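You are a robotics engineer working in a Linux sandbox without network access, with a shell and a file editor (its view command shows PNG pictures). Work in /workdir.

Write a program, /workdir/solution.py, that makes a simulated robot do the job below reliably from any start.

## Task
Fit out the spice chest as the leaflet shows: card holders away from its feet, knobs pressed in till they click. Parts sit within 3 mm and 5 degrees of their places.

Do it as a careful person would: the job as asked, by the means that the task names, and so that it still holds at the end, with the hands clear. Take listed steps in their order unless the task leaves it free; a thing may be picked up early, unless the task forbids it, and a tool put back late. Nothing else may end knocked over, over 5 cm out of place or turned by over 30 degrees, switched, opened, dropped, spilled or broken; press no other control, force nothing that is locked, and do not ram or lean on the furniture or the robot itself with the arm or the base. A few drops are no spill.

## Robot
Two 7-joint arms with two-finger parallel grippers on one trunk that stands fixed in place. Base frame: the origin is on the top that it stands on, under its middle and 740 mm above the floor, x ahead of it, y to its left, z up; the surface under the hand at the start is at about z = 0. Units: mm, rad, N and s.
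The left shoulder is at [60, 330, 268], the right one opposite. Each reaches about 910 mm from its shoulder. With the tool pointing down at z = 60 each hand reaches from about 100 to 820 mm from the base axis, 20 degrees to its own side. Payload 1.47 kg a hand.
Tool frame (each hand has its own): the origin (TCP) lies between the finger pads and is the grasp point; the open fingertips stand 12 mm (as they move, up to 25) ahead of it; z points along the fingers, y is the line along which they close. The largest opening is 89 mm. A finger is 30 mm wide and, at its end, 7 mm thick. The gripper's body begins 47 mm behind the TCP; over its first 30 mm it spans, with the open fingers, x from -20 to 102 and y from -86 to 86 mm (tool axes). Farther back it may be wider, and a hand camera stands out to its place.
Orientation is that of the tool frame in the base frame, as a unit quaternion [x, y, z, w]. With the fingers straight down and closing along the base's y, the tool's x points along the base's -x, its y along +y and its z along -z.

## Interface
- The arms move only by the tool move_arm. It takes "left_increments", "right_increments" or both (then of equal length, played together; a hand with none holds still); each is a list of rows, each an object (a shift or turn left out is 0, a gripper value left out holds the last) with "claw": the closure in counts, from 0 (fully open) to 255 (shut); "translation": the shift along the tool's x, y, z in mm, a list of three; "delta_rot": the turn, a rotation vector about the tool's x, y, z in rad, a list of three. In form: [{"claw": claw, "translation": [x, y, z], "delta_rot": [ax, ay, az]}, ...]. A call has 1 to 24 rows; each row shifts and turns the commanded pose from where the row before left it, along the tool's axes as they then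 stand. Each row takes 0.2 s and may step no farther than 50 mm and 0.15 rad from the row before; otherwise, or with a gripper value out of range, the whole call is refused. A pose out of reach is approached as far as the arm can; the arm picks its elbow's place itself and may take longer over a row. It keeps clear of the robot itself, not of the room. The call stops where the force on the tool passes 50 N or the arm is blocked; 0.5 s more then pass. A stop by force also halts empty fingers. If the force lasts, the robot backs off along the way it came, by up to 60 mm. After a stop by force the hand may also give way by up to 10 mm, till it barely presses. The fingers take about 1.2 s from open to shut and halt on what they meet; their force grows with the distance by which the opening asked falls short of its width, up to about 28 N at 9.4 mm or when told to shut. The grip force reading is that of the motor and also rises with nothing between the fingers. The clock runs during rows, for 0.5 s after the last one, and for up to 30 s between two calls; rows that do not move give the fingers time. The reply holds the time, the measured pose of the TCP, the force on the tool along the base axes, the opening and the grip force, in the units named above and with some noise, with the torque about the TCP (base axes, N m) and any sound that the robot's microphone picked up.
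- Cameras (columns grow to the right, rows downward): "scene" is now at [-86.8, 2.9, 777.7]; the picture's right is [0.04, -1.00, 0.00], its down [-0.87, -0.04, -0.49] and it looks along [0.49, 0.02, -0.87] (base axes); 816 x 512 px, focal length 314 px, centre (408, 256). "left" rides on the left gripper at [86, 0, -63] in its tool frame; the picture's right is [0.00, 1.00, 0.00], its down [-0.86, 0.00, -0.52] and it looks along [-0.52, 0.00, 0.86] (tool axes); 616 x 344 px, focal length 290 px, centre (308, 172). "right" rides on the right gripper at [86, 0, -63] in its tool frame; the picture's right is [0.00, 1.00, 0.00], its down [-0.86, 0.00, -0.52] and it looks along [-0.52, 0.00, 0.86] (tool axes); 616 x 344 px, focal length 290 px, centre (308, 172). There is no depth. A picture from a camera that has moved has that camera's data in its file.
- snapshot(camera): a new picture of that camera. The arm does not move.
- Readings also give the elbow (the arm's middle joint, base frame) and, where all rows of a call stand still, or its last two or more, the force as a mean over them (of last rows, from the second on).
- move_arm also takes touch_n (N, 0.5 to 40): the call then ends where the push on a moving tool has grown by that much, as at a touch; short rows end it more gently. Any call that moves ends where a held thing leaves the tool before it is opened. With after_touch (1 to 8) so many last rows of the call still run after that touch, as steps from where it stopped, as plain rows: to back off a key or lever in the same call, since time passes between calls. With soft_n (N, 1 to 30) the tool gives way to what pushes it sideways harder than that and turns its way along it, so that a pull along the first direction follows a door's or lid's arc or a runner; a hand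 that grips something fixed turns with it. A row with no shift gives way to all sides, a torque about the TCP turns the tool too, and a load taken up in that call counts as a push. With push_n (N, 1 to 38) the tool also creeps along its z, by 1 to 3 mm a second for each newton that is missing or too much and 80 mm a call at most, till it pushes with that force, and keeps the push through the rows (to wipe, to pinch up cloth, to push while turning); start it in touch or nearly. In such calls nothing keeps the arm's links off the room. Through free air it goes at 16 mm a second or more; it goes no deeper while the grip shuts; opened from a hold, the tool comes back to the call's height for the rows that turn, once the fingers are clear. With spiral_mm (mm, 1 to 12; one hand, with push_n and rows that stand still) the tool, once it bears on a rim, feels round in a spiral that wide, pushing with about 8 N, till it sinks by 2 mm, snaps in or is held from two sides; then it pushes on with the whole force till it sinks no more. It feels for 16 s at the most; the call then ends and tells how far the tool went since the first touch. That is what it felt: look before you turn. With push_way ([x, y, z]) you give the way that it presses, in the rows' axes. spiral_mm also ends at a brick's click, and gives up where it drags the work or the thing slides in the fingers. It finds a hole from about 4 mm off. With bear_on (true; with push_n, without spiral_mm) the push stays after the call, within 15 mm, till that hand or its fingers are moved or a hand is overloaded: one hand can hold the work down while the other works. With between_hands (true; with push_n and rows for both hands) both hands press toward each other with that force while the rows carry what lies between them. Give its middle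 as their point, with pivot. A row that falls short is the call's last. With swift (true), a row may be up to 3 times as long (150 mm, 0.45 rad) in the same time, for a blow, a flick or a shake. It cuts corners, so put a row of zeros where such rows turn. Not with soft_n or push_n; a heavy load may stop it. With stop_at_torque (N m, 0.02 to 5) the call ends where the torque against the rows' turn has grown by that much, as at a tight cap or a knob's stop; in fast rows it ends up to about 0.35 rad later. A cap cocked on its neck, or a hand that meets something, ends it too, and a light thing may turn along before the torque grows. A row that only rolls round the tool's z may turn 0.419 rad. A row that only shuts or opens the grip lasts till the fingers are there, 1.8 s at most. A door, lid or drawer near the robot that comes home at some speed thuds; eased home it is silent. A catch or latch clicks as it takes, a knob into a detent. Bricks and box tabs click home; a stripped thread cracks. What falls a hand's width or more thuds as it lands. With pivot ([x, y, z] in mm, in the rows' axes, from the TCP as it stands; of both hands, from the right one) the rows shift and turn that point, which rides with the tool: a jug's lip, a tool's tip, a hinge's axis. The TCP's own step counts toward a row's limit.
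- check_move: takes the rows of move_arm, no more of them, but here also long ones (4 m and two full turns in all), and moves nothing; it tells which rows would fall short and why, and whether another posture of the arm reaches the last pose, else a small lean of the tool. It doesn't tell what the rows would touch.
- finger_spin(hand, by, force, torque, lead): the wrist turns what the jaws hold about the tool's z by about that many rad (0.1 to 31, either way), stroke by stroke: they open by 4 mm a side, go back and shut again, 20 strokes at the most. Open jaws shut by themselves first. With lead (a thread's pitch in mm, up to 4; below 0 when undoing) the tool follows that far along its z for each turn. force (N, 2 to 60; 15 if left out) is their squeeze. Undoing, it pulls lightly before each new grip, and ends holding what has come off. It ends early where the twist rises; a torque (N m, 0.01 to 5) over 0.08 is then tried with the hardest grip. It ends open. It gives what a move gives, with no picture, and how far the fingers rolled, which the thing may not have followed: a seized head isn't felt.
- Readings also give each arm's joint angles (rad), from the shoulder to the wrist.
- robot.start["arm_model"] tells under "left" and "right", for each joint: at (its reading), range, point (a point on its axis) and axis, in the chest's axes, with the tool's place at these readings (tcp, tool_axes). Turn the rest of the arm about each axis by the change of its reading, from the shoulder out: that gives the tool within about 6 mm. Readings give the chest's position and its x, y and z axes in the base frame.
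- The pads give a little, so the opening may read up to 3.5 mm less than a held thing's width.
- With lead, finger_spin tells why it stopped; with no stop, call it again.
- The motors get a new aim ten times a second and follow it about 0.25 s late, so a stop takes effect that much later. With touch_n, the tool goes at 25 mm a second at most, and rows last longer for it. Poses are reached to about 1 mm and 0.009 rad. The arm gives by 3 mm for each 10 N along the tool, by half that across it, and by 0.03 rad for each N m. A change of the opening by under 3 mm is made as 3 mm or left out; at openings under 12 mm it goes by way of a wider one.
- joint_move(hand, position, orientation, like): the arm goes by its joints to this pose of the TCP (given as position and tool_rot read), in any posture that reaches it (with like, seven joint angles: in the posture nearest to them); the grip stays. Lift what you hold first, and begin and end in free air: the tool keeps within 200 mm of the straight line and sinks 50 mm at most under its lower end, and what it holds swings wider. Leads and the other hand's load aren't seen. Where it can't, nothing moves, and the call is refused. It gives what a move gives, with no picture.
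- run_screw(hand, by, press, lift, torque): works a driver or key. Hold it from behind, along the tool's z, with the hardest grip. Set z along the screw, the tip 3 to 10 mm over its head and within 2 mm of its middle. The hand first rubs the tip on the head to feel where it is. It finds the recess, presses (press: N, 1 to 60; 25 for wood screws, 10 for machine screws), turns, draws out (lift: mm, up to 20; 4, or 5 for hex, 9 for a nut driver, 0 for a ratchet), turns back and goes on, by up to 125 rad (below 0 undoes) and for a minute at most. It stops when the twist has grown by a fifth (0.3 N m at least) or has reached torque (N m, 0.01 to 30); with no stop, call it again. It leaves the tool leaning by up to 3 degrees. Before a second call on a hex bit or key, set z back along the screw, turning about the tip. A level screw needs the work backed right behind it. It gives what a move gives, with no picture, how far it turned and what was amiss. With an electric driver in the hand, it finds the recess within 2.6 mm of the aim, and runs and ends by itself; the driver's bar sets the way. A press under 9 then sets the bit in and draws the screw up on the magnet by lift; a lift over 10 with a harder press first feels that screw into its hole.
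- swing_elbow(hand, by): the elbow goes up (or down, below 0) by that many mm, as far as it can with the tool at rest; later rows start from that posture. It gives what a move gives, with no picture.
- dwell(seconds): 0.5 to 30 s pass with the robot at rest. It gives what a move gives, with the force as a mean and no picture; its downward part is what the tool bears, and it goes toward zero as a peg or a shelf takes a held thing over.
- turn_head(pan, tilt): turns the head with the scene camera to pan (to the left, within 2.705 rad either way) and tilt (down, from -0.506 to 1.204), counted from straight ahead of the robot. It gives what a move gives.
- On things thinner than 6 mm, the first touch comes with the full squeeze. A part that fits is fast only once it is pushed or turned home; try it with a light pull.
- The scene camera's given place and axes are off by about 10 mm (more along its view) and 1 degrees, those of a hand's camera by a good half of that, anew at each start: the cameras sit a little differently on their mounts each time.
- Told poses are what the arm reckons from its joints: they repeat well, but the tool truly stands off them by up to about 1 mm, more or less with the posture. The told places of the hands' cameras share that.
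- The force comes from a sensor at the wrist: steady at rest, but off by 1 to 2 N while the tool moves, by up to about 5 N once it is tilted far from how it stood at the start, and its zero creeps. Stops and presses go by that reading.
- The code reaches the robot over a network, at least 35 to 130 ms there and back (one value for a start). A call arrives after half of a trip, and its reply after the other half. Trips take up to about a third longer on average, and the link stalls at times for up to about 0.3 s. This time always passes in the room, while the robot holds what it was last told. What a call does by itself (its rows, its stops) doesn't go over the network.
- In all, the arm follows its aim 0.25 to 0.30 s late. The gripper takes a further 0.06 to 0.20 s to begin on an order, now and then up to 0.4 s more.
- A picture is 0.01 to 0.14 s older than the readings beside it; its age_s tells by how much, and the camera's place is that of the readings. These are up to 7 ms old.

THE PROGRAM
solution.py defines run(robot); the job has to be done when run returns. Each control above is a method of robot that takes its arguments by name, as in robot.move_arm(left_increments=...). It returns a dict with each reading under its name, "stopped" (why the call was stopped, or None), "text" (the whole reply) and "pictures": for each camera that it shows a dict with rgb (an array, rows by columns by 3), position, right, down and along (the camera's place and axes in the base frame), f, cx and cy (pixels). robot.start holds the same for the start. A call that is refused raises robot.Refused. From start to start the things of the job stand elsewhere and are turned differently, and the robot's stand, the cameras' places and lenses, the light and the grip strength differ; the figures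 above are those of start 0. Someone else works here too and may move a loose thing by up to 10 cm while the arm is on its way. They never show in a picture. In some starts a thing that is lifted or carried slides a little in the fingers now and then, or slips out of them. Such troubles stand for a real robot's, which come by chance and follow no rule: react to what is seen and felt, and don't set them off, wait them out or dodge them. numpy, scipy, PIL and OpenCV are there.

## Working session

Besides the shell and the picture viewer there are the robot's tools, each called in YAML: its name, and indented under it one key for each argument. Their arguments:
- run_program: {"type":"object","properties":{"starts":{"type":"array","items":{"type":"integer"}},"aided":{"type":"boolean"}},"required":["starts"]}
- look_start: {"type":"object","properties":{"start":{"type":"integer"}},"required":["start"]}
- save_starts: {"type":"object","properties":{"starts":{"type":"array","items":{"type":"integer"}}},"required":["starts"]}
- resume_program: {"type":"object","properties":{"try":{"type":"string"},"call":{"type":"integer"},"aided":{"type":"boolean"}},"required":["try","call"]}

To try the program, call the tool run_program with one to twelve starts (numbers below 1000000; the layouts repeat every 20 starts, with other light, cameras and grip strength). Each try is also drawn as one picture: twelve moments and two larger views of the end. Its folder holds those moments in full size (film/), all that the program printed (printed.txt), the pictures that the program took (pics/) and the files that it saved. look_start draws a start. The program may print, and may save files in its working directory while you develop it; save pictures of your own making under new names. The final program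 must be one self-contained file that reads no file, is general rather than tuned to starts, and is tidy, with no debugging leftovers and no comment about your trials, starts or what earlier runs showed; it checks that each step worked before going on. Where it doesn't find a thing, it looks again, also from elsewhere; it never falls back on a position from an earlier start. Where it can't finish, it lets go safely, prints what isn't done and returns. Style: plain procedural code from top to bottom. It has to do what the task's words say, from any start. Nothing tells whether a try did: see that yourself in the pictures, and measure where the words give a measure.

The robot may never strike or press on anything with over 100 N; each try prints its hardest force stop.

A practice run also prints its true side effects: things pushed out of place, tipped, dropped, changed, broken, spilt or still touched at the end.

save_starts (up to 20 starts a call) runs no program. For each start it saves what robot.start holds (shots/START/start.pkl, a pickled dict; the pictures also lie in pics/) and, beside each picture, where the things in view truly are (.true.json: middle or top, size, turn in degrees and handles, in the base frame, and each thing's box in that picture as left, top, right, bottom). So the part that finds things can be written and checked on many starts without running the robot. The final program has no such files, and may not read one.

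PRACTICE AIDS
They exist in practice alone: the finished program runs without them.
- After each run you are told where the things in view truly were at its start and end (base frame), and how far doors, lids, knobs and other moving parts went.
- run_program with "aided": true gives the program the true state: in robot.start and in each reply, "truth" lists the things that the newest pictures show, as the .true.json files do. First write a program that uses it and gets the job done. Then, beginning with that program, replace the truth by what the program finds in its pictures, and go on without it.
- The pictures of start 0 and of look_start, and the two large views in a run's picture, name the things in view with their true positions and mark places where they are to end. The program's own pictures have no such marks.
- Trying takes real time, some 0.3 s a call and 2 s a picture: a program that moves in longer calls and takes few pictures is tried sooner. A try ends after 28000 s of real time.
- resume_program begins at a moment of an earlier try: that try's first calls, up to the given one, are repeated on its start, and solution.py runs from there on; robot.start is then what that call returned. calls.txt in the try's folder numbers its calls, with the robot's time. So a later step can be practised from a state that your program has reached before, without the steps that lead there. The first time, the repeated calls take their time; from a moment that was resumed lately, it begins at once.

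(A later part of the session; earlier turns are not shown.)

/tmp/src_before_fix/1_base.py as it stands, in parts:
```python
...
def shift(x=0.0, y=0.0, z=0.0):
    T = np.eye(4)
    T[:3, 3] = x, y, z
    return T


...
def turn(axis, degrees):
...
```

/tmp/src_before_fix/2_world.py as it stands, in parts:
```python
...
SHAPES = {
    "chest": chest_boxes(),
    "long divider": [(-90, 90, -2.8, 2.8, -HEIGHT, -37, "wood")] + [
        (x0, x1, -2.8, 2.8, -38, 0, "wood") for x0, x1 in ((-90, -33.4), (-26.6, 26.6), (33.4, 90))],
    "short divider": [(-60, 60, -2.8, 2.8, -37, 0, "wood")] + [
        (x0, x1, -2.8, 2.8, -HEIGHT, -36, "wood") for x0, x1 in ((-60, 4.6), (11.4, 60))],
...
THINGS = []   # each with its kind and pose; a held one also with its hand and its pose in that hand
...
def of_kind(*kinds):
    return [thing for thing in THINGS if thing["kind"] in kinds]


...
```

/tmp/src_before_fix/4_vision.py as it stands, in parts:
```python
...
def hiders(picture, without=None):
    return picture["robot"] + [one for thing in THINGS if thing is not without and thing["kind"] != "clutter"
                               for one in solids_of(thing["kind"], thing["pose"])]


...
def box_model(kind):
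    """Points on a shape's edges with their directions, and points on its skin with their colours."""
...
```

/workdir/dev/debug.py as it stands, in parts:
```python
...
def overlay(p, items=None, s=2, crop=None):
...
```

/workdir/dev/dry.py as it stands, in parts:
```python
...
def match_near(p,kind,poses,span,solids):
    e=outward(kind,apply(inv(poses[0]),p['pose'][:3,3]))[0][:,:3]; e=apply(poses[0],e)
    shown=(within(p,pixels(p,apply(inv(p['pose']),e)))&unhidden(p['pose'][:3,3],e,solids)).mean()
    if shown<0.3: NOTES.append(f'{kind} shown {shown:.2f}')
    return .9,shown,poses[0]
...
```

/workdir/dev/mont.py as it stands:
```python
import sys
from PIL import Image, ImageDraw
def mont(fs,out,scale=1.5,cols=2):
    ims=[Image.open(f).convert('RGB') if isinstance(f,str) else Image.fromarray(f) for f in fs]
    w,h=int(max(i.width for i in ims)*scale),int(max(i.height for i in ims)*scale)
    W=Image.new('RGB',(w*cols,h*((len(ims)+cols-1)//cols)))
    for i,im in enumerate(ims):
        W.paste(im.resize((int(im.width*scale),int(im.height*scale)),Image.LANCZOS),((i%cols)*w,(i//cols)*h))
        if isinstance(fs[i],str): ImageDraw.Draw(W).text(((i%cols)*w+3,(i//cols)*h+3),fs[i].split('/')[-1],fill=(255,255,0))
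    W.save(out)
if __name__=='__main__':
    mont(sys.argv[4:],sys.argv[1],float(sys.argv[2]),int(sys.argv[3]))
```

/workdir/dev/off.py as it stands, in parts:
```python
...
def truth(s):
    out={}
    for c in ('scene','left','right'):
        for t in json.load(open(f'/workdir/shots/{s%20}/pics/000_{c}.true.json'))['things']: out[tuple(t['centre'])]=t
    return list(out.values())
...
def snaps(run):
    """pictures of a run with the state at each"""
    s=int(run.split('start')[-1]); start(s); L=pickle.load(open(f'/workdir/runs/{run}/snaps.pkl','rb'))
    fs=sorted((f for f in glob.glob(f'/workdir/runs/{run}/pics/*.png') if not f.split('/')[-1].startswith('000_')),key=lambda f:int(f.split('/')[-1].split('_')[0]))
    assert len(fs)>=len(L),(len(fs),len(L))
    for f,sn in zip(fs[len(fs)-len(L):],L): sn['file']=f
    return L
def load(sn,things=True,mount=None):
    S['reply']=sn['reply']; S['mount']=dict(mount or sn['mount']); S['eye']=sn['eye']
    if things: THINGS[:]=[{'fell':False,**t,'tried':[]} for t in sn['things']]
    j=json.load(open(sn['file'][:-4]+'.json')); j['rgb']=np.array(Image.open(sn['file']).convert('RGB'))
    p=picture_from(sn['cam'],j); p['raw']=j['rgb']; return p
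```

run_program:
  starts: [30,23,26,42,46,47,51,56,57,54,66,45]

```text
start 30: the program ran to its end; ended at 111 s after 37 calls; force stops 0; side effects: none; picture: runs/030_start30/film.png
truly, at the start (base frame, mm): long divider middle [135.0, 145.0, 43.0], turned 0.0 degrees; short divider middle [135.0, 15.0, 43.0], turned 0.0 degrees; short divider middle [135.0, 80.0, 43.0], turned 0.0 degrees; deep drawer middle [497.0, -134.0, 37.0], turned 77.0 degrees; deep drawer middle [689.0, -83.0, 37.0], turned -22.0 degrees; deep drawer middle [791.0, -50.0, 37.0], turned -18.0 degrees; shallow drawer middle [765.0, 320.0, 37.0], turned 17.0 degrees; shallow drawer middle [725.0, 102.0, 37.0], turned -107.0 degrees; shallow drawer middle [815.0, 96.0, 37.0], turned -87.0 degrees; turned knob middle [668.0, 113.0, 8.0], turned 142.0 degrees; turned knob middle [672.0, 256.0, 8.0], turned 57.0 degrees; turned knob middle [356.0, 153.0, 8.0], turned 175.0 degrees; turned knob middle [614.0, 5.0, 8.0], turned 18.0 degrees; turned knob middle [589.0, 155.0, 8.0], turned 104.0 degrees; leaflet middle [360.0, 316.0, 133.0], turned 0.0 degrees; spice chest middle [400.0, 38.0, 42.0], turned 0.0 degrees
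truly, at the end (base frame, mm): long divider middle [135.0, 145.0, 43.0], turned 0.0 degrees; short divider middle [135.0, 15.0, 43.0], turned 0.0 degrees; short divider middle [135.0, 80.0, 43.0], turned 0.0 degrees; deep drawer middle [497.0, -134.0, 37.0], turned 77.0 degrees; deep drawer middle [689.0, -83.0, 37.0], turned -22.0 degrees; deep drawer middle [791.0, -50.0, 37.0], turned -18.0 degrees; shallow drawer middle [765.0, 320.0, 37.0], turned 17.0 degrees; shallow drawer middle [725.0, 102.0, 37.0], turned -107.0 degrees; shallow drawer middle [815.0, 96.0, 37.0], turned -87.0 degrees; turned knob middle [668.0, 113.0, 8.0], turned 142.0 degrees; turned knob middle [672.0, 256.0, 8.0], turned 57.0 degrees; turned knob middle [356.0, 153.0, 8.0], turned 175.0 degrees; turned knob middle [614.0, 5.0, 8.0], turned 18.0 degrees; turned knob middle [589.0, 155.0, 8.0], turned 104.0 degrees

start 23: the program ran to its end; ended at 98 s after 35 calls; force stops 0; side effects: none; picture: runs/030_start23/film.png
truly, at the start (base frame, mm): long divider middle [135.0, 145.0, 43.0], turned 0.0 degrees; short divider middle [135.0, 15.0, 43.0], turned 0.0 degrees; short divider middle [135.0, 80.0, 43.0], turned 0.0 degrees; deep drawer middle [623.0, 25.0, 37.0], turned 72.0 degrees; deep drawer middle [725.0, 10.0, 37.0], turned -173.0 degrees; deep drawer middle [878.0, 169.0, 37.0], turned 72.0 degrees; shallow drawer middle [299.0, 157.0, 37.0], turned -4.0 degrees; shallow drawer middle [791.0, 218.0, 37.0], turned -94.0 degrees; shallow drawer middle [710.0, 90.0, 37.0], turned -4.0 degrees; turned knob middle [609.0, -76.0, 8.0], turned -45.0 degrees; turned knob middle [769.0, 279.0, 8.0], turned -19.0 degrees; turned knob middle [857.0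, 58.0, 8.0], turned 54.0 degrees; turned knob middle [579.0, 122.0, 8.0], turned 62.0 degrees; turned knob middle [708.0, -50.0, 8.0], turned 36.0 degrees; turned knob middle [638.0, -40.0, 8.0], turned 173.0 degrees; leaflet middle [352.0, 333.0, 133.0], turned -1.0 degrees
truly, at the end (base frame, mm): long divider middle [135.0, 145.0, 43.0], turned 0.0 degrees; short divider middle [135.0, 15.0, 43.0], turned 0.0 degrees; short divider middle [135.0, 80.0, 43.0], turned 0.0 degrees; deep drawer middle [623.0, 25.0, 37.0], turned 72.0 degrees; deep drawer middle [725.0, 10.0, 37.0], turned -173.0 degrees; deep drawer middle [878.0, 169.0, 37.0], turned 72.0 degrees; shallow drawer middle [299.0, 157.0, 37.0], turned -4.0 degrees; shallow drawer middle [791.0, 218.0, 37.0], turned -94.0 degrees; shallow drawer middle [710.0, 90.0, 37.0], turned -4.0 degrees; turned knob middle [609.0, -76.0, 8.0], turned -45.0 degrees; turned knob middle [769.0, 279.0, 8.0], turned -19.0 degrees; turned knob middle [857.0, 58.0, 8.0], turned 54.0 degrees; turned knob middle [579.0, 122.0, 8.0], turned 62.0 degrees; turned knob middle [708.0, -50.0, 8.0], turned 36.0 degrees; turned knob middle [638.0, -40.0, 8.0], turned 173.0 degrees

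start 26: the program ran to its end; ended at 99 s after 36 calls; force stops 0; side effects: none; picture: runs/030_start26/film.png
truly, at the start (base frame, mm): long divider middle [345.0, 565.0, 43.0], turned -90.0 degrees; deep drawer middle [289.0, 107.0, 37.0], turned -88.0 degrees; deep drawer middle [92.0, 107.0, 37.0], turned -68.0 degrees; deep drawer middle [144.0, -179.0, 37.0], turned -131.0 degrees; shallow drawer middle [388.0, 357.0, 37.0], turned 94.0 degrees; shallow drawer middle [218.0, 25.0, 37.0], turned -73.0 degrees; shallow drawer middle [420.0, -162.0, 37.0], turned -132.0 degrees; turned knob middle [416.0, -17.0, 25.0], turned -74.0 degrees; turned knob middle [113.0, 200.0, 8.0], turned 115.0 degrees; turned knob middle [386.0, 106.0, 8.0], turned 148.0 degrees; turned knob middle [436.0, -81.0, 8.0], turned -67.0 degrees; turned knob middle [505.0, 52.0, 8.0], turned -22.0 degrees; turned knob middle [355.0, 168.0, 8.0], turned 64.0 degrees; leaflet middle [537.0, 357.0, 133.0], turned -91.0 degrees; grain filler tin middle [570.0, -280.0, 45.0], turned -66.0 degrees; spice chest middle [238.0, 300.0, 42.0], turned -90.0 degrees
truly, at the end (base frame, mm): long divider middle [345.0, 565.0, 43.0], turned -90.0 degrees; short divider middle [215.0, 565.0, 43.0], turned -90.0 degrees; short divider middle [280.0, 565.0, 43.0], turned -90.0 degrees; deep drawer middle [289.0, 107.0, 37.0], turned -88.0 degrees; deep drawer middle [92.0, 107.0, 37.0], turned -68.0 degrees; deep drawer middle [144.0, -179.0, 37.0], turned -131.0 degrees; shallow drawer middle [388.0, 357.0, 37.0], turned 94.0 degrees; shallow drawer middle [218.0, 25.0, 37.0], turned -73.0 degrees; shallow drawer middle [420.0, -162.0, 37.0], turned -132.0 degrees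; turned knob middle [416.0, -17.0, 25.0], turned -74.0 degrees; turned knob middle [113.0, 200.0, 8.0], turned 115.0 degrees; turned knob middle [386.0, 106.0, 8.0], turned 148.0 degrees; turned knob middle [436.0, -81.0, 8.0], turned -67.0 degrees; turned knob middle [505.0, 52.0, 8.0], turned -22.0 degrees; turned knob middle [355.0, 168.0, 8.0], turned 64.0 degrees

start 42: the program ran to its end; ended at 93 s after 35 calls; force stops 0; side effects: none; picture: runs/030_start42/film.png
truly, at the start (base frame, mm): long divider middle [135.0, 145.0, 43.0], turned 0.0 degrees; short divider middle [135.0, 15.0, 43.0], turned 0.0 degrees; short divider middle [135.0, 80.0, 43.0], turned 0.0 degrees; deep drawer middle [526.0, -139.0, 37.0], turned -158.0 degrees; deep drawer middle [599.0, -30.0, 37.0], turned 88.0 degrees; deep drawer middle [847.0, 216.0, 37.0], turned -87.0 degrees; shallow drawer middle [683.0, 316.0, 37.0], turned 11.0 degrees; shallow drawer middle [785.0, -86.0, 37.0], turned -4.0 degrees; shallow drawer middle [760.0, 16.0, 37.0], turned 133.0 degrees; turned knob middle [390.0, 167.0, 8.0], turned -86.0 degrees; turned knob middle [561.0, 186.0, 8.0], turned 169.0 degrees; turned knob middle [762.0, 163.0, 8.0], turned 18.0 degrees; turned knob middle [291.0, 198.0, 8.0], turned 153.0 degrees; turned knob middle [677.0, 126.0, 8.0], turned 66.0 degrees; turned knob middle [842.0, 124.0, 8.0], turned 84.0 degrees; leaflet middle [394.0, 341.0, 133.0], turned 2.0 degrees
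truly, at the end (base frame, mm): long divider middle [135.0, 145.0, 43.0], turned 0.0 degrees; short divider middle [135.0, 15.0, 43.0], turned 0.0 degrees; short divider middle [135.0, 80.0, 43.0], turned 0.0 degrees; deep drawer middle [526.0, -139.0, 37.0], turned -158.0 degrees; deep drawer middle [599.0, -30.0, 37.0], turned 88.0 degrees; deep drawer middle [847.0, 216.0, 37.0], turned -87.0 degrees; shallow drawer middle [683.0, 316.0, 37.0], turned 11.0 degrees; shallow drawer middle [785.0, -86.0, 37.0], turned -4.0 degrees; shallow drawer middle [760.0, 16.0, 37.0], turned 133.0 degrees; turned knob middle [390.0, 167.0, 8.0], turned -86.0 degrees; turned knob middle [561.0, 186.0, 8.0], turned 169.0 degrees; turned knob middle [762.0, 163.0, 8.0], turned 18.0 degrees; turned knob middle [291.0, 198.0, 8.0], turned 153.0 degrees; turned knob middle [677.0, 126.0, 8.0], turned 66.0 degrees; turned knob middle [842.0, 124.0, 8.0], turned 84.0 degrees

start 46: the program ran to its end; ended at 92 s after 34 calls; force stops 0; side effects: none; picture: runs/030_start46/film.png
truly, at the start (base frame, mm): long divider middle [345.0, 565.0, 43.0], turned -90.0 degrees; deep drawer middle [289.0, 107.0, 37.0], turned -88.0 degrees; deep drawer middle [92.0, 107.0, 37.0], turned -68.0 degrees; deep drawer middle [144.0, -179.0, 37.0], turned -131.0 degrees; shallow drawer middle [388.0, 357.0, 37.0], turned 94.0 degrees; shallow drawer middle [218.0, 25.0, 37.0], turned -73.0 degrees; shallow drawer middle [420.0, -162.0, 37.0], turned -132.0 degrees; turned knob middle [416.0, -17.0, 25.0], turned -74.0 degrees; turned knob middle [113.0, 200.0, 8.0], turned 115.0 degrees; turned knob middle [386.0, 106.0, 8.0], turned 148.0 degrees; turned knob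 middle [436.0, -81.0, 8.0], turned -67.0 degrees; turned knob middle [505.0, 52.0, 8.0], turned -22.0 degrees; turned knob middle [355.0, 168.0, 8.0], turned 64.0 degrees; leaflet middle [537.0, 357.0, 133.0], turned -91.0 degrees; spice chest middle [238.0, 300.0, 42.0], turned -90.0 degrees; grain filler tin middle [570.0, -280.0, 45.0], turned -66.0 degrees
truly, at the end (base frame, mm): long divider middle [345.0, 565.0, 43.0], turned -90.0 degrees; short divider middle [215.0, 565.0, 43.0], turned -90.0 degrees; short divider middle [280.0, 565.0, 43.0], turned -90.0 degrees; deep drawer middle [289.0, 107.0, 37.0], turned -88.0 degrees; deep drawer middle [92.0, 107.0, 37.0], turned -68.0 degrees; deep drawer middle [144.0, -179.0, 37.0], turned -131.0 degrees; shallow drawer middle [388.0, 357.0, 37.0], turned 94.0 degrees; shallow drawer middle [218.0, 25.0, 37.0], turned -73.0 degrees; shallow drawer middle [420.0, -162.0, 37.0], turned -132.0 degrees; turned knob middle [416.0, -17.0, 25.0], turned -74.0 degrees; turned knob middle [113.0, 200.0, 8.0], turned 115.0 degrees; turned knob middle [386.0, 106.0, 8.0], turned 148.0 degrees; turned knob middle [436.0, -81.0, 8.0], turned -67.0 degrees; turned knob middle [505.0, 52.0, 8.0], turned -22.0 degrees; turned knob middle [355.0, 168.0, 8.0], turned 64.0 degrees

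start 47: the program ran to its end; ended at 104 s after 36 calls; force stops 0; side effects: none; picture: runs/030_start47/film.png
truly, at the start (base frame, mm): long divider middle [135.0, 145.0, 43.0], turned 0.0 degrees; short divider middle [135.0, 15.0, 43.0], turned 0.0 degrees; short divider middle [135.0, 80.0, 43.0], turned 0.0 degrees; deep drawer middle [586.0, 8.0, 37.0], turned 25.0 degrees; deep drawer middle [568.0, -146.0, 37.0], turned -157.0 degrees; deep drawer middle [832.0, -85.0, 37.0], turned -62.0 degrees; shallow drawer middle [677.0, 332.0, 37.0], turned 7.0 degrees; shallow drawer middle [565.0, 110.0, 37.0], turned 105.0 degrees; shallow drawer middle [716.0, 8.0, 37.0], turned -33.0 degrees; turned knob middle [514.0, -74.0, 8.0], turned -71.0 degrees; turned knob middle [811.0, 203.0, 8.0], turned -140.0 degrees; turned knob middle [763.0, 246.0, 8.0], turned 78.0 degrees; turned knob middle [649.0, 105.0, 8.0], turned -65.0 degrees; turned knob middle [826.0, 159.0, 8.0], turned 103.0 degrees; turned knob middle [538.0, 187.0, 8.0], turned 175.0 degrees; leaflet middle [360.0, 326.0, 133.0], turned -2.0 degrees
truly, at the end (base frame, mm): long divider middle [135.0, 145.0, 43.0], turned 0.0 degrees; short divider middle [135.0, 15.0, 43.0], turned 0.0 degrees; short divider middle [135.0, 80.0, 43.0], turned 0.0 degrees; deep drawer middle [586.0, 8.0, 37.0], turned 25.0 degrees; deep drawer middle [568.0, -146.0, 37.0], turned -157.0 degrees; deep drawer middle [832.0, -85.0, 37.0], turned -62.0 degrees; shallow drawer middle [677.0, 332.0, 37.0], turned 7.0 degrees; shallow drawer middle [565.0, 110.0, 37.0], turned 105.0 degrees; shallow drawer middle [716.0, 8.0, 37.0], turned -33.0 degrees; turned knob middle [514.0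, -74.0, 8.0], turned -71.0 degrees; turned knob middle [811.0, 203.0, 8.0], turned -140.0 degrees; turned knob middle [763.0, 246.0, 8.0], turned 78.0 degrees; turned knob middle [826.0, 159.0, 8.0], turned 103.0 degrees; turned knob middle [538.0, 187.0, 8.0], turned 175.0 degrees

start 51: the program ran to its end; ended at 100 s after 35 calls; force stops 0; side effects: none; picture: runs/030_start51/film.png
truly, at the start (base frame, mm): long divider middle [135.0, 145.0, 43.0], turned 0.0 degrees; short divider middle [135.0, 15.0, 43.0], turned 0.0 degrees; short divider middle [135.0, 80.0, 43.0], turned 0.0 degrees; deep drawer middle [395.0, -166.0, 37.0], turned 109.0 degrees; deep drawer middle [768.0, 364.0, 37.0], turned 162.0 degrees; deep drawer middle [747.0, -57.0, 37.0], turned 14.0 degrees; shallow drawer middle [558.0, -100.0, 37.0], turned 19.0 degrees; shallow drawer middle [839.0, 116.0, 37.0], turned -56.0 degrees; shallow drawer middle [568.0, -17.0, 37.0], turned 55.0 degrees; turned knob middle [410.0, -76.0, 8.0], turned -160.0 degrees; turned knob middle [551.0, 104.0, 8.0], turned -154.0 degrees; turned knob middle [583.0, 191.0, 8.0], turned 41.0 degrees; turned knob middle [811.0, 210.0, 8.0], turned -45.0 degrees; turned knob middle [683.0, 285.0, 8.0], turned 122.0 degrees; turned knob middle [398.0, 186.0, 8.0], turned 174.0 degrees; spice chest middle [400.0, 38.0, 42.0], turned 0.0 degrees
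truly, at the end (base frame, mm): long divider middle [135.0, 145.0, 43.0], turned 0.0 degrees; short divider middle [135.0, 15.0, 43.0], turned 0.0 degrees; short divider middle [135.0, 80.0, 43.0], turned 0.0 degrees; deep drawer middle [395.0, -166.0, 37.0], turned 109.0 degrees; deep drawer middle [768.0, 364.0, 37.0], turned 162.0 degrees; deep drawer middle [747.0, -57.0, 37.0], turned 14.0 degrees; shallow drawer middle [558.0, -100.0, 37.0], turned 19.0 degrees; shallow drawer middle [839.0, 116.0, 37.0], turned -56.0 degrees; shallow drawer middle [568.0, -17.0, 37.0], turned 55.0 degrees; turned knob middle [410.0, -76.0, 8.0], turned -160.0 degrees; turned knob middle [583.0, 191.0, 8.0], turned 41.0 degrees; turned knob middle [811.0, 210.0, 8.0], turned -45.0 degrees; turned knob middle [683.0, 285.0, 8.0], turned 122.0 degrees; turned knob middle [398.0, 186.0, 8.0], turned 174.0 degrees

start 56: the program ran to its end; ended at 111 s after 35 calls; force stops 0; side effects: none; picture: runs/030_start56/film.png
truly, at the start (base frame, mm): long divider middle [135.0, 145.0, 43.0], turned 0.0 degrees; short divider middle [135.0, 15.0, 43.0], turned 0.0 degrees; short divider middle [135.0, 80.0, 43.0], turned 0.0 degrees; deep drawer middle [533.0, -157.0, 37.0], turned 61.0 degrees; deep drawer middle [841.0, 229.0, 37.0], turned 105.0 degrees; deep drawer middle [680.0, -72.0, 37.0], turned 161.0 degrees; shallow drawer middle [538.0, 169.0, 37.0], turned -12.0 degrees; shallow drawer middle [650.0, 59.0, 37.0], turned -163.0 degrees; shallow drawer middle [563.0, 34.0, 37.0], turned 16.0 degrees; turned knob middle [644.0, 279.0, 8.0], turned 136.0 degrees; turned knob middle [777.0, 20.0, 8.0], turned 117.0 degrees; turned knob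 middle [859.0, 104.0, 8.0], turned 61.0 degrees; turned knob middle [302.0, 180.0, 8.0], turned 55.0 degrees; turned knob middle [437.0, 153.0, 8.0], turned -4.0 degrees; turned knob middle [580.0, 99.0, 8.0], turned 89.0 degrees; leaflet middle [363.0, 328.0, 133.0], turned -2.0 degrees
truly, at the end (base frame, mm): long divider middle [135.0, 145.0, 43.0], turned 0.0 degrees; short divider middle [135.0, 15.0, 43.0], turned 0.0 degrees; short divider middle [135.0, 80.0, 43.0], turned 0.0 degrees; deep drawer middle [533.0, -157.0, 37.0], turned 61.0 degrees; deep drawer middle [841.0, 229.0, 37.0], turned 105.0 degrees; deep drawer middle [680.0, -72.0, 37.0], turned 161.0 degrees; shallow drawer middle [538.0, 169.0, 37.0], turned -12.0 degrees; shallow drawer middle [650.0, 59.0, 37.0], turned -163.0 degrees; shallow drawer middle [563.0, 34.0, 37.0], turned 16.0 degrees; turned knob middle [644.0, 279.0, 8.0], turned 136.0 degrees; turned knob middle [777.0, 20.0, 8.0], turned 117.0 degrees; turned knob middle [859.0, 104.0, 8.0], turned 61.0 degrees; turned knob middle [302.0, 180.0, 8.0], turned 55.0 degrees; turned knob middle [437.0, 153.0, 8.0], turned -4.0 degrees; turned knob middle [580.0, 99.0, 8.0], turned 89.0 degrees

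start 57: the program ran to its end; ended at 101 s after 39 calls; force stops 0; side effects: none; picture: runs/030_start57/film.png
truly, at the start (base frame, mm): long divider middle [135.0, 145.0, 43.0], turned 0.0 degrees; short divider middle [135.0, 15.0, 43.0], turned 0.0 degrees; short divider middle [135.0, 80.0, 43.0], turned 0.0 degrees; deep drawer middle [606.0, -143.0, 37.0], turned -78.0 degrees; deep drawer middle [623.0, -36.0, 37.0], turned 10.0 degrees; deep drawer middle [823.0, 234.0, 37.0], turned 137.0 degrees; shallow drawer middle [592.0, 110.0, 37.0], turned -99.0 degrees; shallow drawer middle [664.0, 367.0, 37.0], turned 158.0 degrees; shallow drawer middle [675.0, 102.0, 37.0], turned -150.0 degrees; turned knob middle [641.0, 292.0, 8.0], turned -17.0 degrees; turned knob middle [798.0, 90.0, 8.0], turned -44.0 degrees; turned knob middle [692.0, -47.0, 8.0], turned 57.0 degrees; turned knob middle [770.0, 16.0, 8.0], turned 3.0 degrees; turned knob middle [517.0, 152.0, 8.0], turned 16.0 degrees; leaflet middle [373.0, 336.0, 133.0], turned 8.0 degrees; spice chest middle [400.0, 38.0, 42.0], turned 0.0 degrees
truly, at the end (base frame, mm): long divider middle [135.0, 145.0, 43.0], turned 0.0 degrees; short divider middle [135.0, 15.0, 43.0], turned 0.0 degrees; short divider middle [135.0, 80.0, 43.0], turned 0.0 degrees; deep drawer middle [606.0, -143.0, 37.0], turned -78.0 degrees; deep drawer middle [623.0, -36.0, 37.0], turned 10.0 degrees; deep drawer middle [823.0, 234.0, 37.0], turned 137.0 degrees; shallow drawer middle [592.0, 110.0, 37.0], turned -99.0 degrees; shallow drawer middle [664.0, 367.0, 37.0], turned 158.0 degrees; shallow drawer middle [675.0, 102.0, 37.0], turned -150.0 degrees; turned knob middle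 [641.0, 292.0, 8.0], turned -17.0 degrees; turned knob middle [798.0, 90.0, 8.0], turned -44.0 degrees; turned knob middle [770.0, 16.0, 8.0], turned 3.0 degrees; turned knob middle [517.0, 152.0, 8.0], turned 16.0 degrees

start 54: the program ran to its end; ended at 91 s after 34 calls; force stops 0; side effects: none; picture: runs/030_start54/film.png
truly, at the start (base frame, mm): long divider middle [714.0, 297.0, 43.0], turned -135.0 degrees; short divider middle [622.0, 389.0, 43.0], turned -135.0 degrees; short divider middle [668.0, 343.0, 43.0], turned -135.0 degrees; deep drawer middle [305.0, 55.0, 37.0], turned -132.0 degrees; deep drawer middle [240.0, 142.0, 37.0], turned 150.0 degrees; deep drawer middle [209.0, -102.0, 37.0], turned 148.0 degrees; shallow drawer middle [424.0, -19.0, 37.0], turned -115.0 degrees; shallow drawer middle [415.0, -283.0, 37.0], turned 25.0 degrees; shallow drawer middle [298.0, -60.0, 37.0], turned 75.0 degrees; turned knob middle [254.0, -9.0, 8.0], turned -177.0 degrees; turned knob middle [210.0, 19.0, 8.0], turned 125.0 degrees; turned knob middle [496.0, 73.0, 8.0], turned -27.0 degrees; turned knob middle [340.0, -202.0, 8.0], turned -92.0 degrees; turned knob middle [346.0, -254.0, 8.0], turned 27.0 degrees; turned knob middle [276.0, -147.0, 8.0], turned 30.0 degrees; spice chest middle [451.0, 185.0, 42.0], turned -135.0 degrees
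truly, at the end (base frame, mm): long divider middle [714.0, 297.0, 43.0], turned -135.0 degrees; short divider middle [622.0, 389.0, 43.0], turned -135.0 degrees; short divider middle [668.0, 343.0, 43.0], turned -135.0 degrees; deep drawer middle [305.0, 55.0, 37.0], turned -132.0 degrees; deep drawer middle [240.0, 142.0, 37.0], turned 150.0 degrees; deep drawer middle [209.0, -102.0, 37.0], turned 148.0 degrees; shallow drawer middle [424.0, -19.0, 37.0], turned -115.0 degrees; shallow drawer middle [415.0, -283.0, 37.0], turned 25.0 degrees; shallow drawer middle [298.0, -60.0, 37.0], turned 75.0 degrees; turned knob middle [254.0, -9.0, 8.0], turned -177.0 degrees; turned knob middle [210.0, 19.0, 8.0], turned 125.0 degrees; turned knob middle [496.0, 73.0, 8.0], turned -27.0 degrees; turned knob middle [340.0, -202.0, 8.0], turned -92.0 degrees; turned knob middle [346.0, -254.0, 8.0], turned 27.0 degrees; turned knob middle [276.0, -147.0, 8.0], turned 30.0 degrees

start 66: the program ran to its end; ended at 86 s after 35 calls; force stops 0; side effects: none; picture: runs/030_start66/film.png
truly, at the start (base frame, mm): long divider middle [345.0, 565.0, 43.0], turned -90.0 degrees; short divider middle [280.0, 565.0, 43.0], turned -90.0 degrees; deep drawer middle [289.0, 107.0, 37.0], turned -88.0 degrees; deep drawer middle [92.0, 107.0, 37.0], turned -68.0 degrees; deep drawer middle [144.0, -179.0, 37.0], turned -131.0 degrees; shallow drawer middle [387.0, 357.0, 37.0], turned 94.0 degrees; shallow drawer middle [218.0, 25.0, 37.0], turned -73.0 degrees; shallow drawer middle [420.0, -162.0, 37.0], turned -132.0 degrees; turned knob middle [416.0, -17.0, 25.0], turned -74.0 degrees; turned knob middle [113.0, 200.0, 8.0], turned 115.0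 degrees; turned knob middle [386.0, 106.0, 8.0], turned 148.0 degrees; turned knob middle [436.0, -81.0, 8.0], turned -67.0 degrees; turned knob middle [505.0, 52.0, 8.0], turned -22.0 degrees; turned knob middle [355.0, 168.0, 8.0], turned 64.0 degrees; leaflet middle [537.0, 357.0, 133.0], turned -91.0 degrees; spice chest middle [238.0, 300.0, 42.0], turned -90.0 degrees
truly, at the end (base frame, mm): long divider middle [345.0, 565.0, 43.0], turned -90.0 degrees; short divider middle [215.0, 565.0, 43.0], turned -90.0 degrees; short divider middle [280.0, 565.0, 43.0], turned -90.0 degrees; deep drawer middle [289.0, 107.0, 37.0], turned -88.0 degrees; deep drawer middle [92.0, 107.0, 37.0], turned -68.0 degrees; deep drawer middle [144.0, -179.0, 37.0], turned -131.0 degrees; shallow drawer middle [387.0, 357.0, 37.0], turned 94.0 degrees; shallow drawer middle [218.0, 25.0, 37.0], turned -73.0 degrees; shallow drawer middle [420.0, -162.0, 37.0], turned -132.0 degrees; turned knob middle [416.0, -17.0, 25.0], turned -74.0 degrees; turned knob middle [113.0, 200.0, 8.0], turned 115.0 degrees; turned knob middle [386.0, 106.0, 8.0], turned 148.0 degrees; turned knob middle [436.0, -81.0, 8.0], turned -67.0 degrees; turned knob middle [505.0, 52.0, 8.0], turned -22.0 degrees; turned knob middle [355.0, 168.0, 8.0], turned 64.0 degrees

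start 45: the program ran to its end; ended at 95 s after 34 calls; force stops 0; side effects: none; picture: runs/030_start45/film.png
truly, at the start (base frame, mm): long divider middle [643.0, 297.0, 43.0], turned -135.0 degrees; short divider middle [552.0, 389.0, 43.0], turned -135.0 degrees; short divider middle [598.0, 343.0, 43.0], turned -135.0 degrees; deep drawer middle [140.0, 142.0, 37.0], turned 108.0 degrees; deep drawer middle [137.0, -33.0, 37.0], turned 131.0 degrees; deep drawer middle [278.0, -3.0, 37.0], turned 146.0 degrees; shallow drawer middle [174.0, -109.0, 37.0], turned 142.0 degrees; shallow drawer middle [80.0, -227.0, 37.0], turned 150.0 degrees; shallow drawer middle [380.0, -241.0, 37.0], turned -132.0 degrees; turned knob middle [213.0, -161.0, 8.0], turned 170.0 degrees; turned knob middle [404.0, -139.0, 8.0], turned -104.0 degrees; turned knob middle [206.0, 73.0, 8.0], turned 72.0 degrees; turned knob middle [354.0, -149.0, 8.0], turned 12.0 degrees; turned knob middle [62.0, -130.0, 8.0], turned 112.0 degrees; turned knob middle [358.0, 14.0, 8.0], turned -9.0 degrees; spice chest middle [380.0, 185.0, 42.0], turned -135.0 degrees
truly, at the end (base frame, mm): long divider middle [643.0, 297.0, 43.0], turned -135.0 degrees; short divider middle [552.0, 389.0, 43.0], turned -135.0 degrees; short divider middle [598.0, 343.0, 43.0], turned -135.0 degrees; deep drawer middle [140.0, 142.0, 37.0], turned 108.0 degrees; deep drawer middle [137.0, -33.0, 37.0], turned 131.0 degrees; deep drawer middle [278.0, -3.0, 37.0], turned 146.0 degrees; shallow drawer middle [174.0, -109.0, 37.0], turned 142.0 degrees; shallow drawer middle [80.0, -227.0, 37.0], turned 150.0 degrees; shallow drawer middle [380.0, -241.0, 37.0], turned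 -132.0 degrees; turned knob middle [213.0, -161.0, 8.0], turned 170.0 degrees; turned knob middle [404.0, -139.0, 8.0], turned -104.0 degrees; turned knob middle [206.0, 73.0, 8.0], turned 72.0 degrees; turned knob middle [354.0, -149.0, 8.0], turned 12.0 degrees; turned knob middle [62.0, -130.0, 8.0], turned 112.0 degrees; turned knob middle [358.0, 14.0, 8.0], turned -9.0 degrees
```

```bash
cd /workdir && for d in runs/030_*; do echo "== $d"; cat $d/log.txt | sed 's/(array(//; s/), np.float64//' | awk '/fixture/{f=f" "substr($3,1,2)":"$4} /board/&&!/RESULT/{f=f" B:"$3} /chest view/{v=v" |"; for(i=5;i<=NF;i++) v=v" "$i} /camera/{c=c" "substr($3,1,1)$NF} /RESULT (leaf|back)/{$1="";$2=""; r=r $0} /STOP/{print} END{print f; print c, r; print substr(v,1,200)}' | tr -s ' '; done
```

```text
== runs/030_start23
 ch:0.84 le:0.59 le:0.59 le:0.59 ra:0.81 bl:0.92 B:22.15 le:0.53 le:0.53 le:0.53 ra:0.82 bl:0.94 B:25.66
 l0.86 r0.83 s0.84 leaflet [-31.84 207.73] 1 back board [ 0. 423.73] 0
 | [0.78 0.57] [ 7.11 -5.57] | [0.93 0.57] [7.98 6.13] | [0.81 0.59] [10.48 11.38] | [0.82 0.54] [7.61 1.35] | [0.87] [-6.45] | [0.81] [-5.73] | [0.83] [-6.84] | [0.73] [-4.36]
== runs/030_start26
 ch:0.65 ch:0.65 ch:0.65 le:0.66 le:0.77 ra:0.70 ra:0.70 ra:0.70 bl:0.86 B:59.13 le:0.63 le:0.69 le:0.69 ra:0.72 bl:0.90 B:69.18
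 l0.88 r0.87 s0.82 leaflet [-56.69 221.49] -1 back board [ 0. 421.49] 0
 | [0.59 0.9 ] [-2.57 -2.9 ] | [0.64 0.86] [-4.97 -5.18] | [0.68 0.89] [-2.41 -2.51] | [0.57 0.78] [-4.65 -5.21] | [0.85] [-3.35] | [0.92] [-2.32] | [0.79] [-4.38] | [0.88] [-4.11]
== runs/030_start30
 ch:0.82 le:0.61 le:0.61 le:0.61 ra:0.71 ra:0.76 bl:0.87 B:16.43 le:0.68 le:0.68 le:0.68 ra:0.79 bl:0.88 B:15.81
 l0.85 r0.89 s0.85 leaflet [-23.23 197.51] 0 back board [ -0. 421.51] 0
 | [0.87 0.69] [14.01 14.86] | [0.82 0.61] [13.91 7.92] | [0.79 0.59] [12.74 14. ] | [0.83 0.59] [13.81 13.47] | [0.92] [-6.] | [0.89] [-5.67] | [0.89] [-6.63] | [0.82] [-4.78]
== runs/030_start42
 ch:0.82 le:0.64 le:0.64 le:0.64 ra:0.78 bl:0.93 B:13.40 le:0.61 le:0.61 le:0.61 ra:0.80 bl:0.93 B:21.40
 l0.88 r0.89 s0.82 leaflet [ 0.27 221.25] 1 back board [ 0. 417.25] 0
 | [0.84 0.72] [2.52 4.05] | [0.88 0.62] [2.59 2.52] | [0.9 0.67] [2.81 2.81] | [0.81 0.61] [4.15 4.74] | [0.94] [-7.14] | [0.88] [-6.83] | [0.91] [-7.22] | [0.78] [-5.99]
== runs/030_start45
 ch:0.77 le:0.65 le:0.68 le:0.68 ra:0.79 bl:0.92 B:52.62 le:0.68 le:0.73 ra:0.78 bl:0.93 B:53.42
 l0.89 r0.85 s0.79 leaflet [-57.35 186.12] -5 back board [ 0. 430.12] 0
 | [0.57 0.89] [-2.26 -2.52] | [0.72 0.9 ] [-0.83 -2.18] | [0.68 0.85] [-1.28 -2.05] | [0.58 0.9 ] [-1.44 -1.51] | [0.82] [-5.15] | [0.96] [-4.76] | [0.83] [-4.72] | [0.81] [-6.29]
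== runs/030_start46
 ch:0.68 ch:0.68 ch:0.69 le:0.64 le:0.68 le:0.68 ra:0.74 bl:0.92 B:68.81 le:0.64 le:0.70 le:0.70 ra:0.73 bl:0.90 B:68.45
 l0.88 r0.88 s0.82 leaflet [-58.97 221.66] -2 back board [ -0. 421.66] 0
 | [0.61 0.84] [-0.36 -0.73] | [0.68 0.81] [-1.37 -1.86] | [0.71 0.86] [1.52 1.37] | [0.59 0.92] [0.87 0.8 ] | [0.91] [-0.82] | [0.91] [0.13] | [0.77] [-0.94] | [0.88] [0.47]
== runs/030_start47
 ch:0.80 le:0.58 le:0.58 le:0.60 ra:0.76 bl:0.88 B:19.29 le:0.65 le:0.65 le:0.65 ra:0.80 bl:0.89 B:21.75
 l0.82 r0.86 s0.79 leaflet [-27.9 207.33] -2 back board [ 0. 419.33] 0
 | [0.79 0.64] [-13.31 -11.67] | [0.81 0.59] [-12.72 -20.85] | [0.84 0.55] [-11.81 -10.54] | [0.84 0.62] [-12.45 -12.5 ] | [0.91] [-5.24] | [0.87] [-4.59] | [0.87] [-5.11] | [0.77] [-4.82]
== runs/030_start51
 ch:0.82 le:0.64 le:0.64 le:0.64 ra:0.78 bl:0.91 B:20.41 le:0.63 le:0.63 le:0.63 ra:0.81 bl:0.90 B:23.99
 l0.87 r0.88 s0.81 leaflet [-27.13 213.82] 2 back board [ 0. 417.82] 0
 | [0.81 0.69] [1.21 2.67] | [0.84 0.72] [1.67 2.5 ] | [0.9 0.53] [2.13 2.29] | [0.9 0.64] [1.44 1.98] | [0.93] [-10.85] | [0.89] [-10.92] | [0.9] [-10.7] | [0.78] [-10.76]
== runs/030_start54
 ch:0.78 le:0.75 ra:0.77 bl:0.87 B:45.85 le:0.72 le:0.72 ra:0.77 bl:0.88 B:55.37
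 l0.84 r0.86 s0.71 leaflet [-92.22 224.32] 4 back board [ 0. 428.32] 0
 | [0.59 0.86] [-7.54 -7.69] | [0.63 0.78] [-6.28 -7.39] | [0.64 0.79] [-5.97 -7.37] | [0.46 0.84] [-8.28 -9. ] | [0.87] [9.91] | [0.75] [9.33] | [0.8] [9.08] | [0.93] [9.53]
== runs/030_start56
 ch:0.86 le:0.63 le:0.63 le:0.63 ra:0.77 bl:0.83 B:13.40 le:0.60 le:0.62 le:0.62 ra:0.80 bl:0.81 B:18.29
 l0.79 r0.88 s0.77 leaflet [-35.39 214.74] -3 back board [ 0. 414.74] 0
 | [0.74 0.71] [15.13 16.07] | [0.73 0.64] [16.63 18.96] | [0.76 0.51] [15.42 15.47] | [0.82 0.4 ] [14.5 0.32] | [0.9] [11.93] | [0.87] [12.46] | [0.87] [12.11] | [0.83] [10.52]
== runs/030_start57
 ch:0.74 le:0.61 le:0.61 le:0.66 ra:0.77 bl:0.85 B:24.04 le:0.64 le:0.64 le:0.64 ra:0.80 bl:0.89 B:25.27
 l0.88 r0.84 s0.82 leaflet [ 2.45 219.25] 8 back board [ 0. 419.25] 0
 | [0.81 0.68] [-7.45 -6.95] | [0.9 0.6] [-6.9 -6.79] | [0.85 0.62] [-8.04 -7.36] | [0.9 0.62] [-8.34 -7.82] | [0.85] [3.] | [0.83] [3.05] | [0.81] [0.95] | [0.69] [4.57] | [0.81] [4.7]
== runs/030_start66
 ch:0.68 ch:0.69 ch:0.69 le:0.61 le:0.67 le:0.67 ra:0.73 bl:0.86 B:59.16 le:0.66 le:0.71 le:0.71 ra:0.74 bl:0.87 B:64.83
 l0.89 r0.83 s0.80 leaflet [-56.59 222.05] -1 back board [ 0. 418.05] 0
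 | [0.59 0.88] [6.03 5.69] | [0.69 0.85] [6.72 6.24] | [0.66 0.88] [4.27 4.04] | [0.55 0.89] [4.39 4.45] | [0.82] [-0.13] | [0.88] [-2.16] | [0.74] [0.87] | [0.83] [0.03]
```

```bash
cd /workdir && cat > /tmp/v1.py <<'EOF'
exec(open('/workdir/dev/off.py').read())
ims=[]
for run in ('030_start23','030_start57'):
    L=snaps(run); last=L[-1]
    for k in (1,len(L)-1):
        p=load(L[k],mount=last['mount']); THINGS[:]=last['things']
        ims.append(overlay(p,of_kind('leaflet','back board','chest'),1.13))
mont(ims,'/workdir/pics/a.png',1,2)
EOF
python3 /tmp/v1.py
```

```text
(no output)
```

View /workdir/pics/a.png

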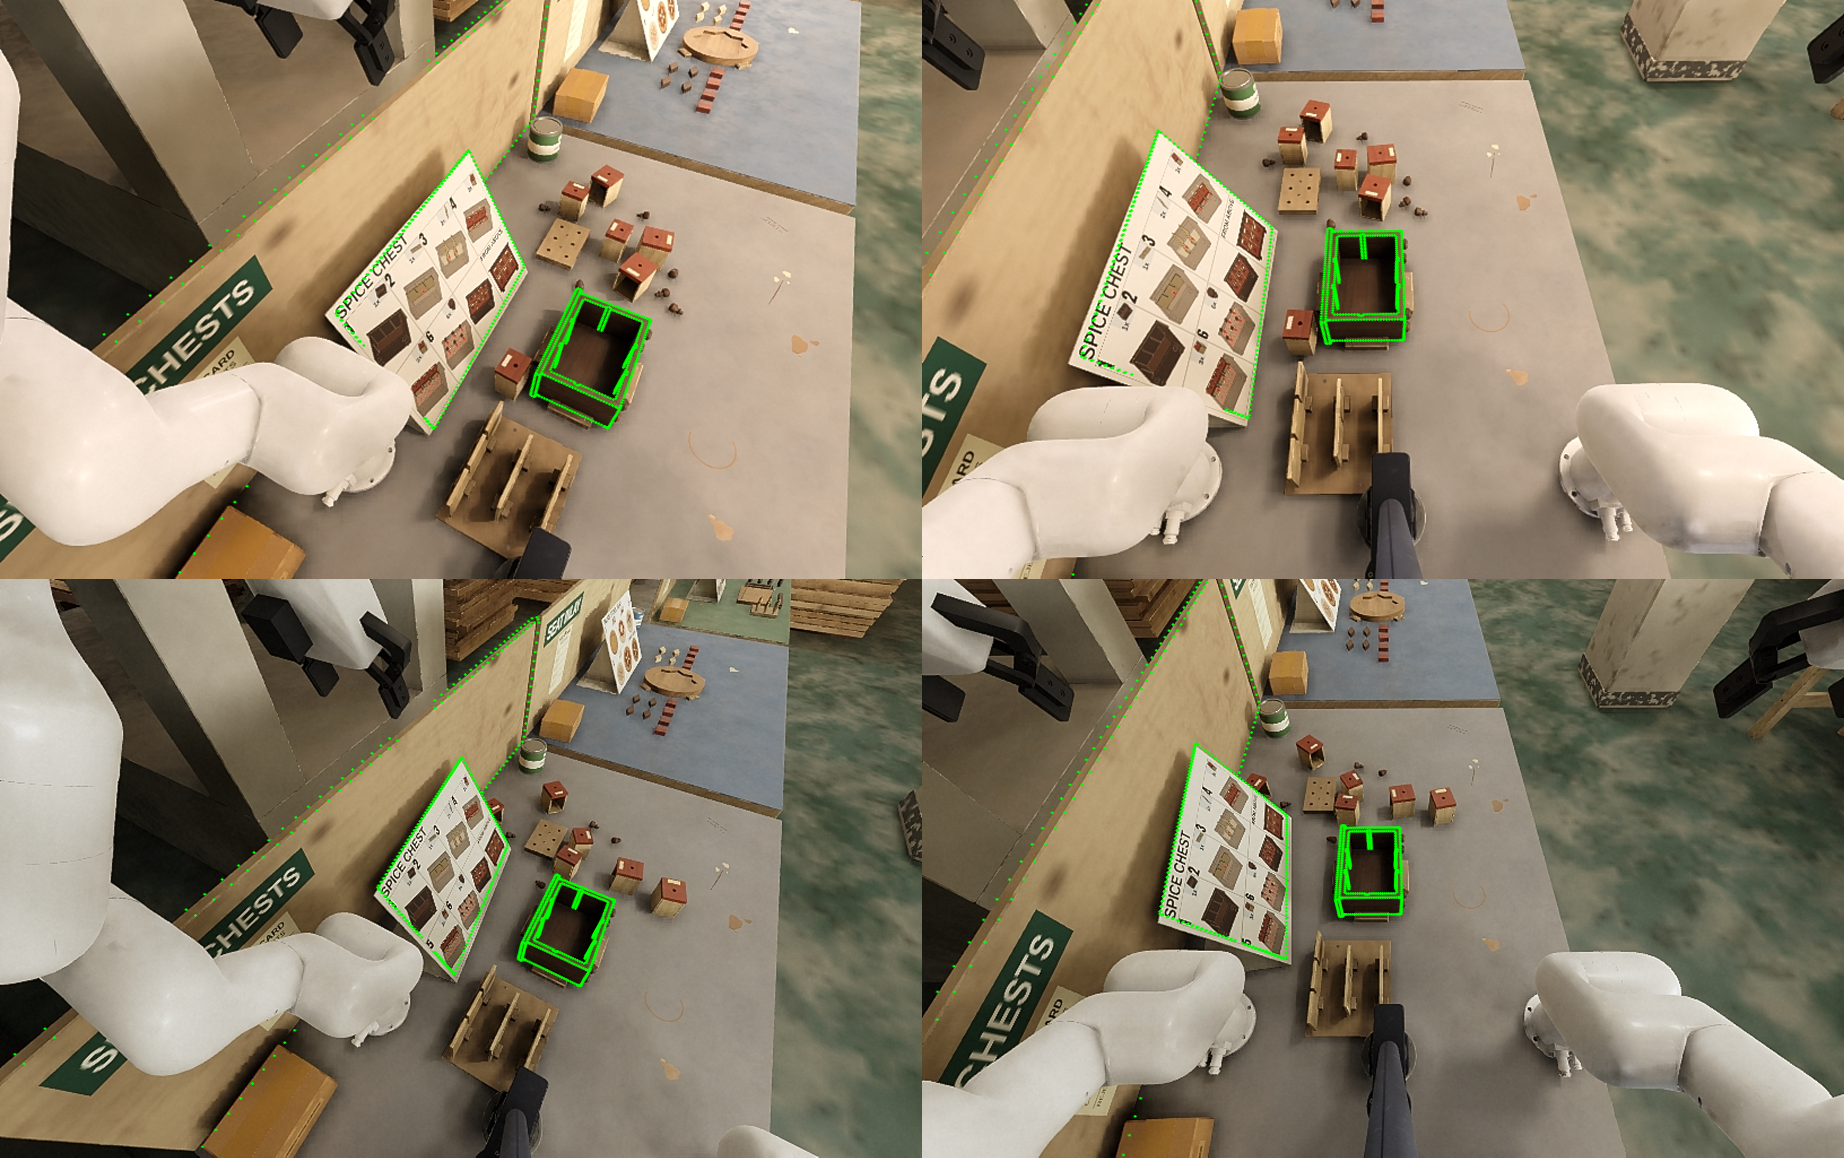

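```bash
cd /workdir && cat > /tmp/l1.py <<'EOF'
exec(open('/workdir/dev/off.py').read())
print([t for t in truth(3) if 'leaf' in t['name']])
cs=[]
for run in sorted(os.path.basename(d) for d in glob.glob('/workdir/runs/030_*')):
    L=snaps(run); last=L[-1]; s=int(run.split('start')[-1])
    lf=[t for t in truth(s) if 'leaflet' in t['name']]
    if not lf: continue
    for k in (1,len(L)-1):
        p=load(L[k],mount=last['mount']); THINGS[:]=last['things']; cs.append((p,lf[0],hiders(p,of_kind('leaflet')[0])))
res=[]
for w in (210,216,220,225):
  for l in (297,305,311,318):
    for tilt in (60,62,64):
        SHAPES['leaflet']=[(-w,w,0,l,-3,0,'white')]; box_model.cache_clear(); sc=[]
        for p,lf,solids in cs[::2]+cs[1::4]:
            T=shift(*lf['centre'][:2])@turn('z',lf['yaw'])@shift(y=-l/2*np.cos(np.radians(tilt)))@turn('x',tilt)
            sc.append(match_near(p,'leaflet',[T],12,solids)[0])
        res.append((np.mean(sc),np.min(sc),w,l,tilt))
for r in sorted(res)[::-1][:8]: print(np.round(r,3))
print([r for r in res if r[2:]==(210,297,62)])
EOF
time python3 /tmp/l1.py
```

```text
[{'name': 'leaflet', 'centre': [352.0, 333.0, 133.0], 'size': [420.0, 193.0, 265.0], 'yaw': -1.0, 'tilt': 0, 'foot_top_z': [0.0, 265.0], 'box': [560, 59, 616, 187]}]
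[  0.64   0.51 210.   305.    60.  ]
[  0.62   0.51 216.   297.    62.  ]
[  0.62   0.44 216.   305.    60.  ]
[  0.62   0.53 210.   297.    64.  ]
[  0.62   0.5  210.   297.    62.  ]
[  0.62   0.51 216.   297.    60.  ]
[  0.62   0.5  210.   297.    60.  ]
[  0.62   0.41 220.   305.    60.  ]
[(np.float64(0.6225049294560417), np.float64(0.49692459731666044), 210, 297, 62)]
real	1m6.141s
user	1m5.702s
sys	0m0.576s
```

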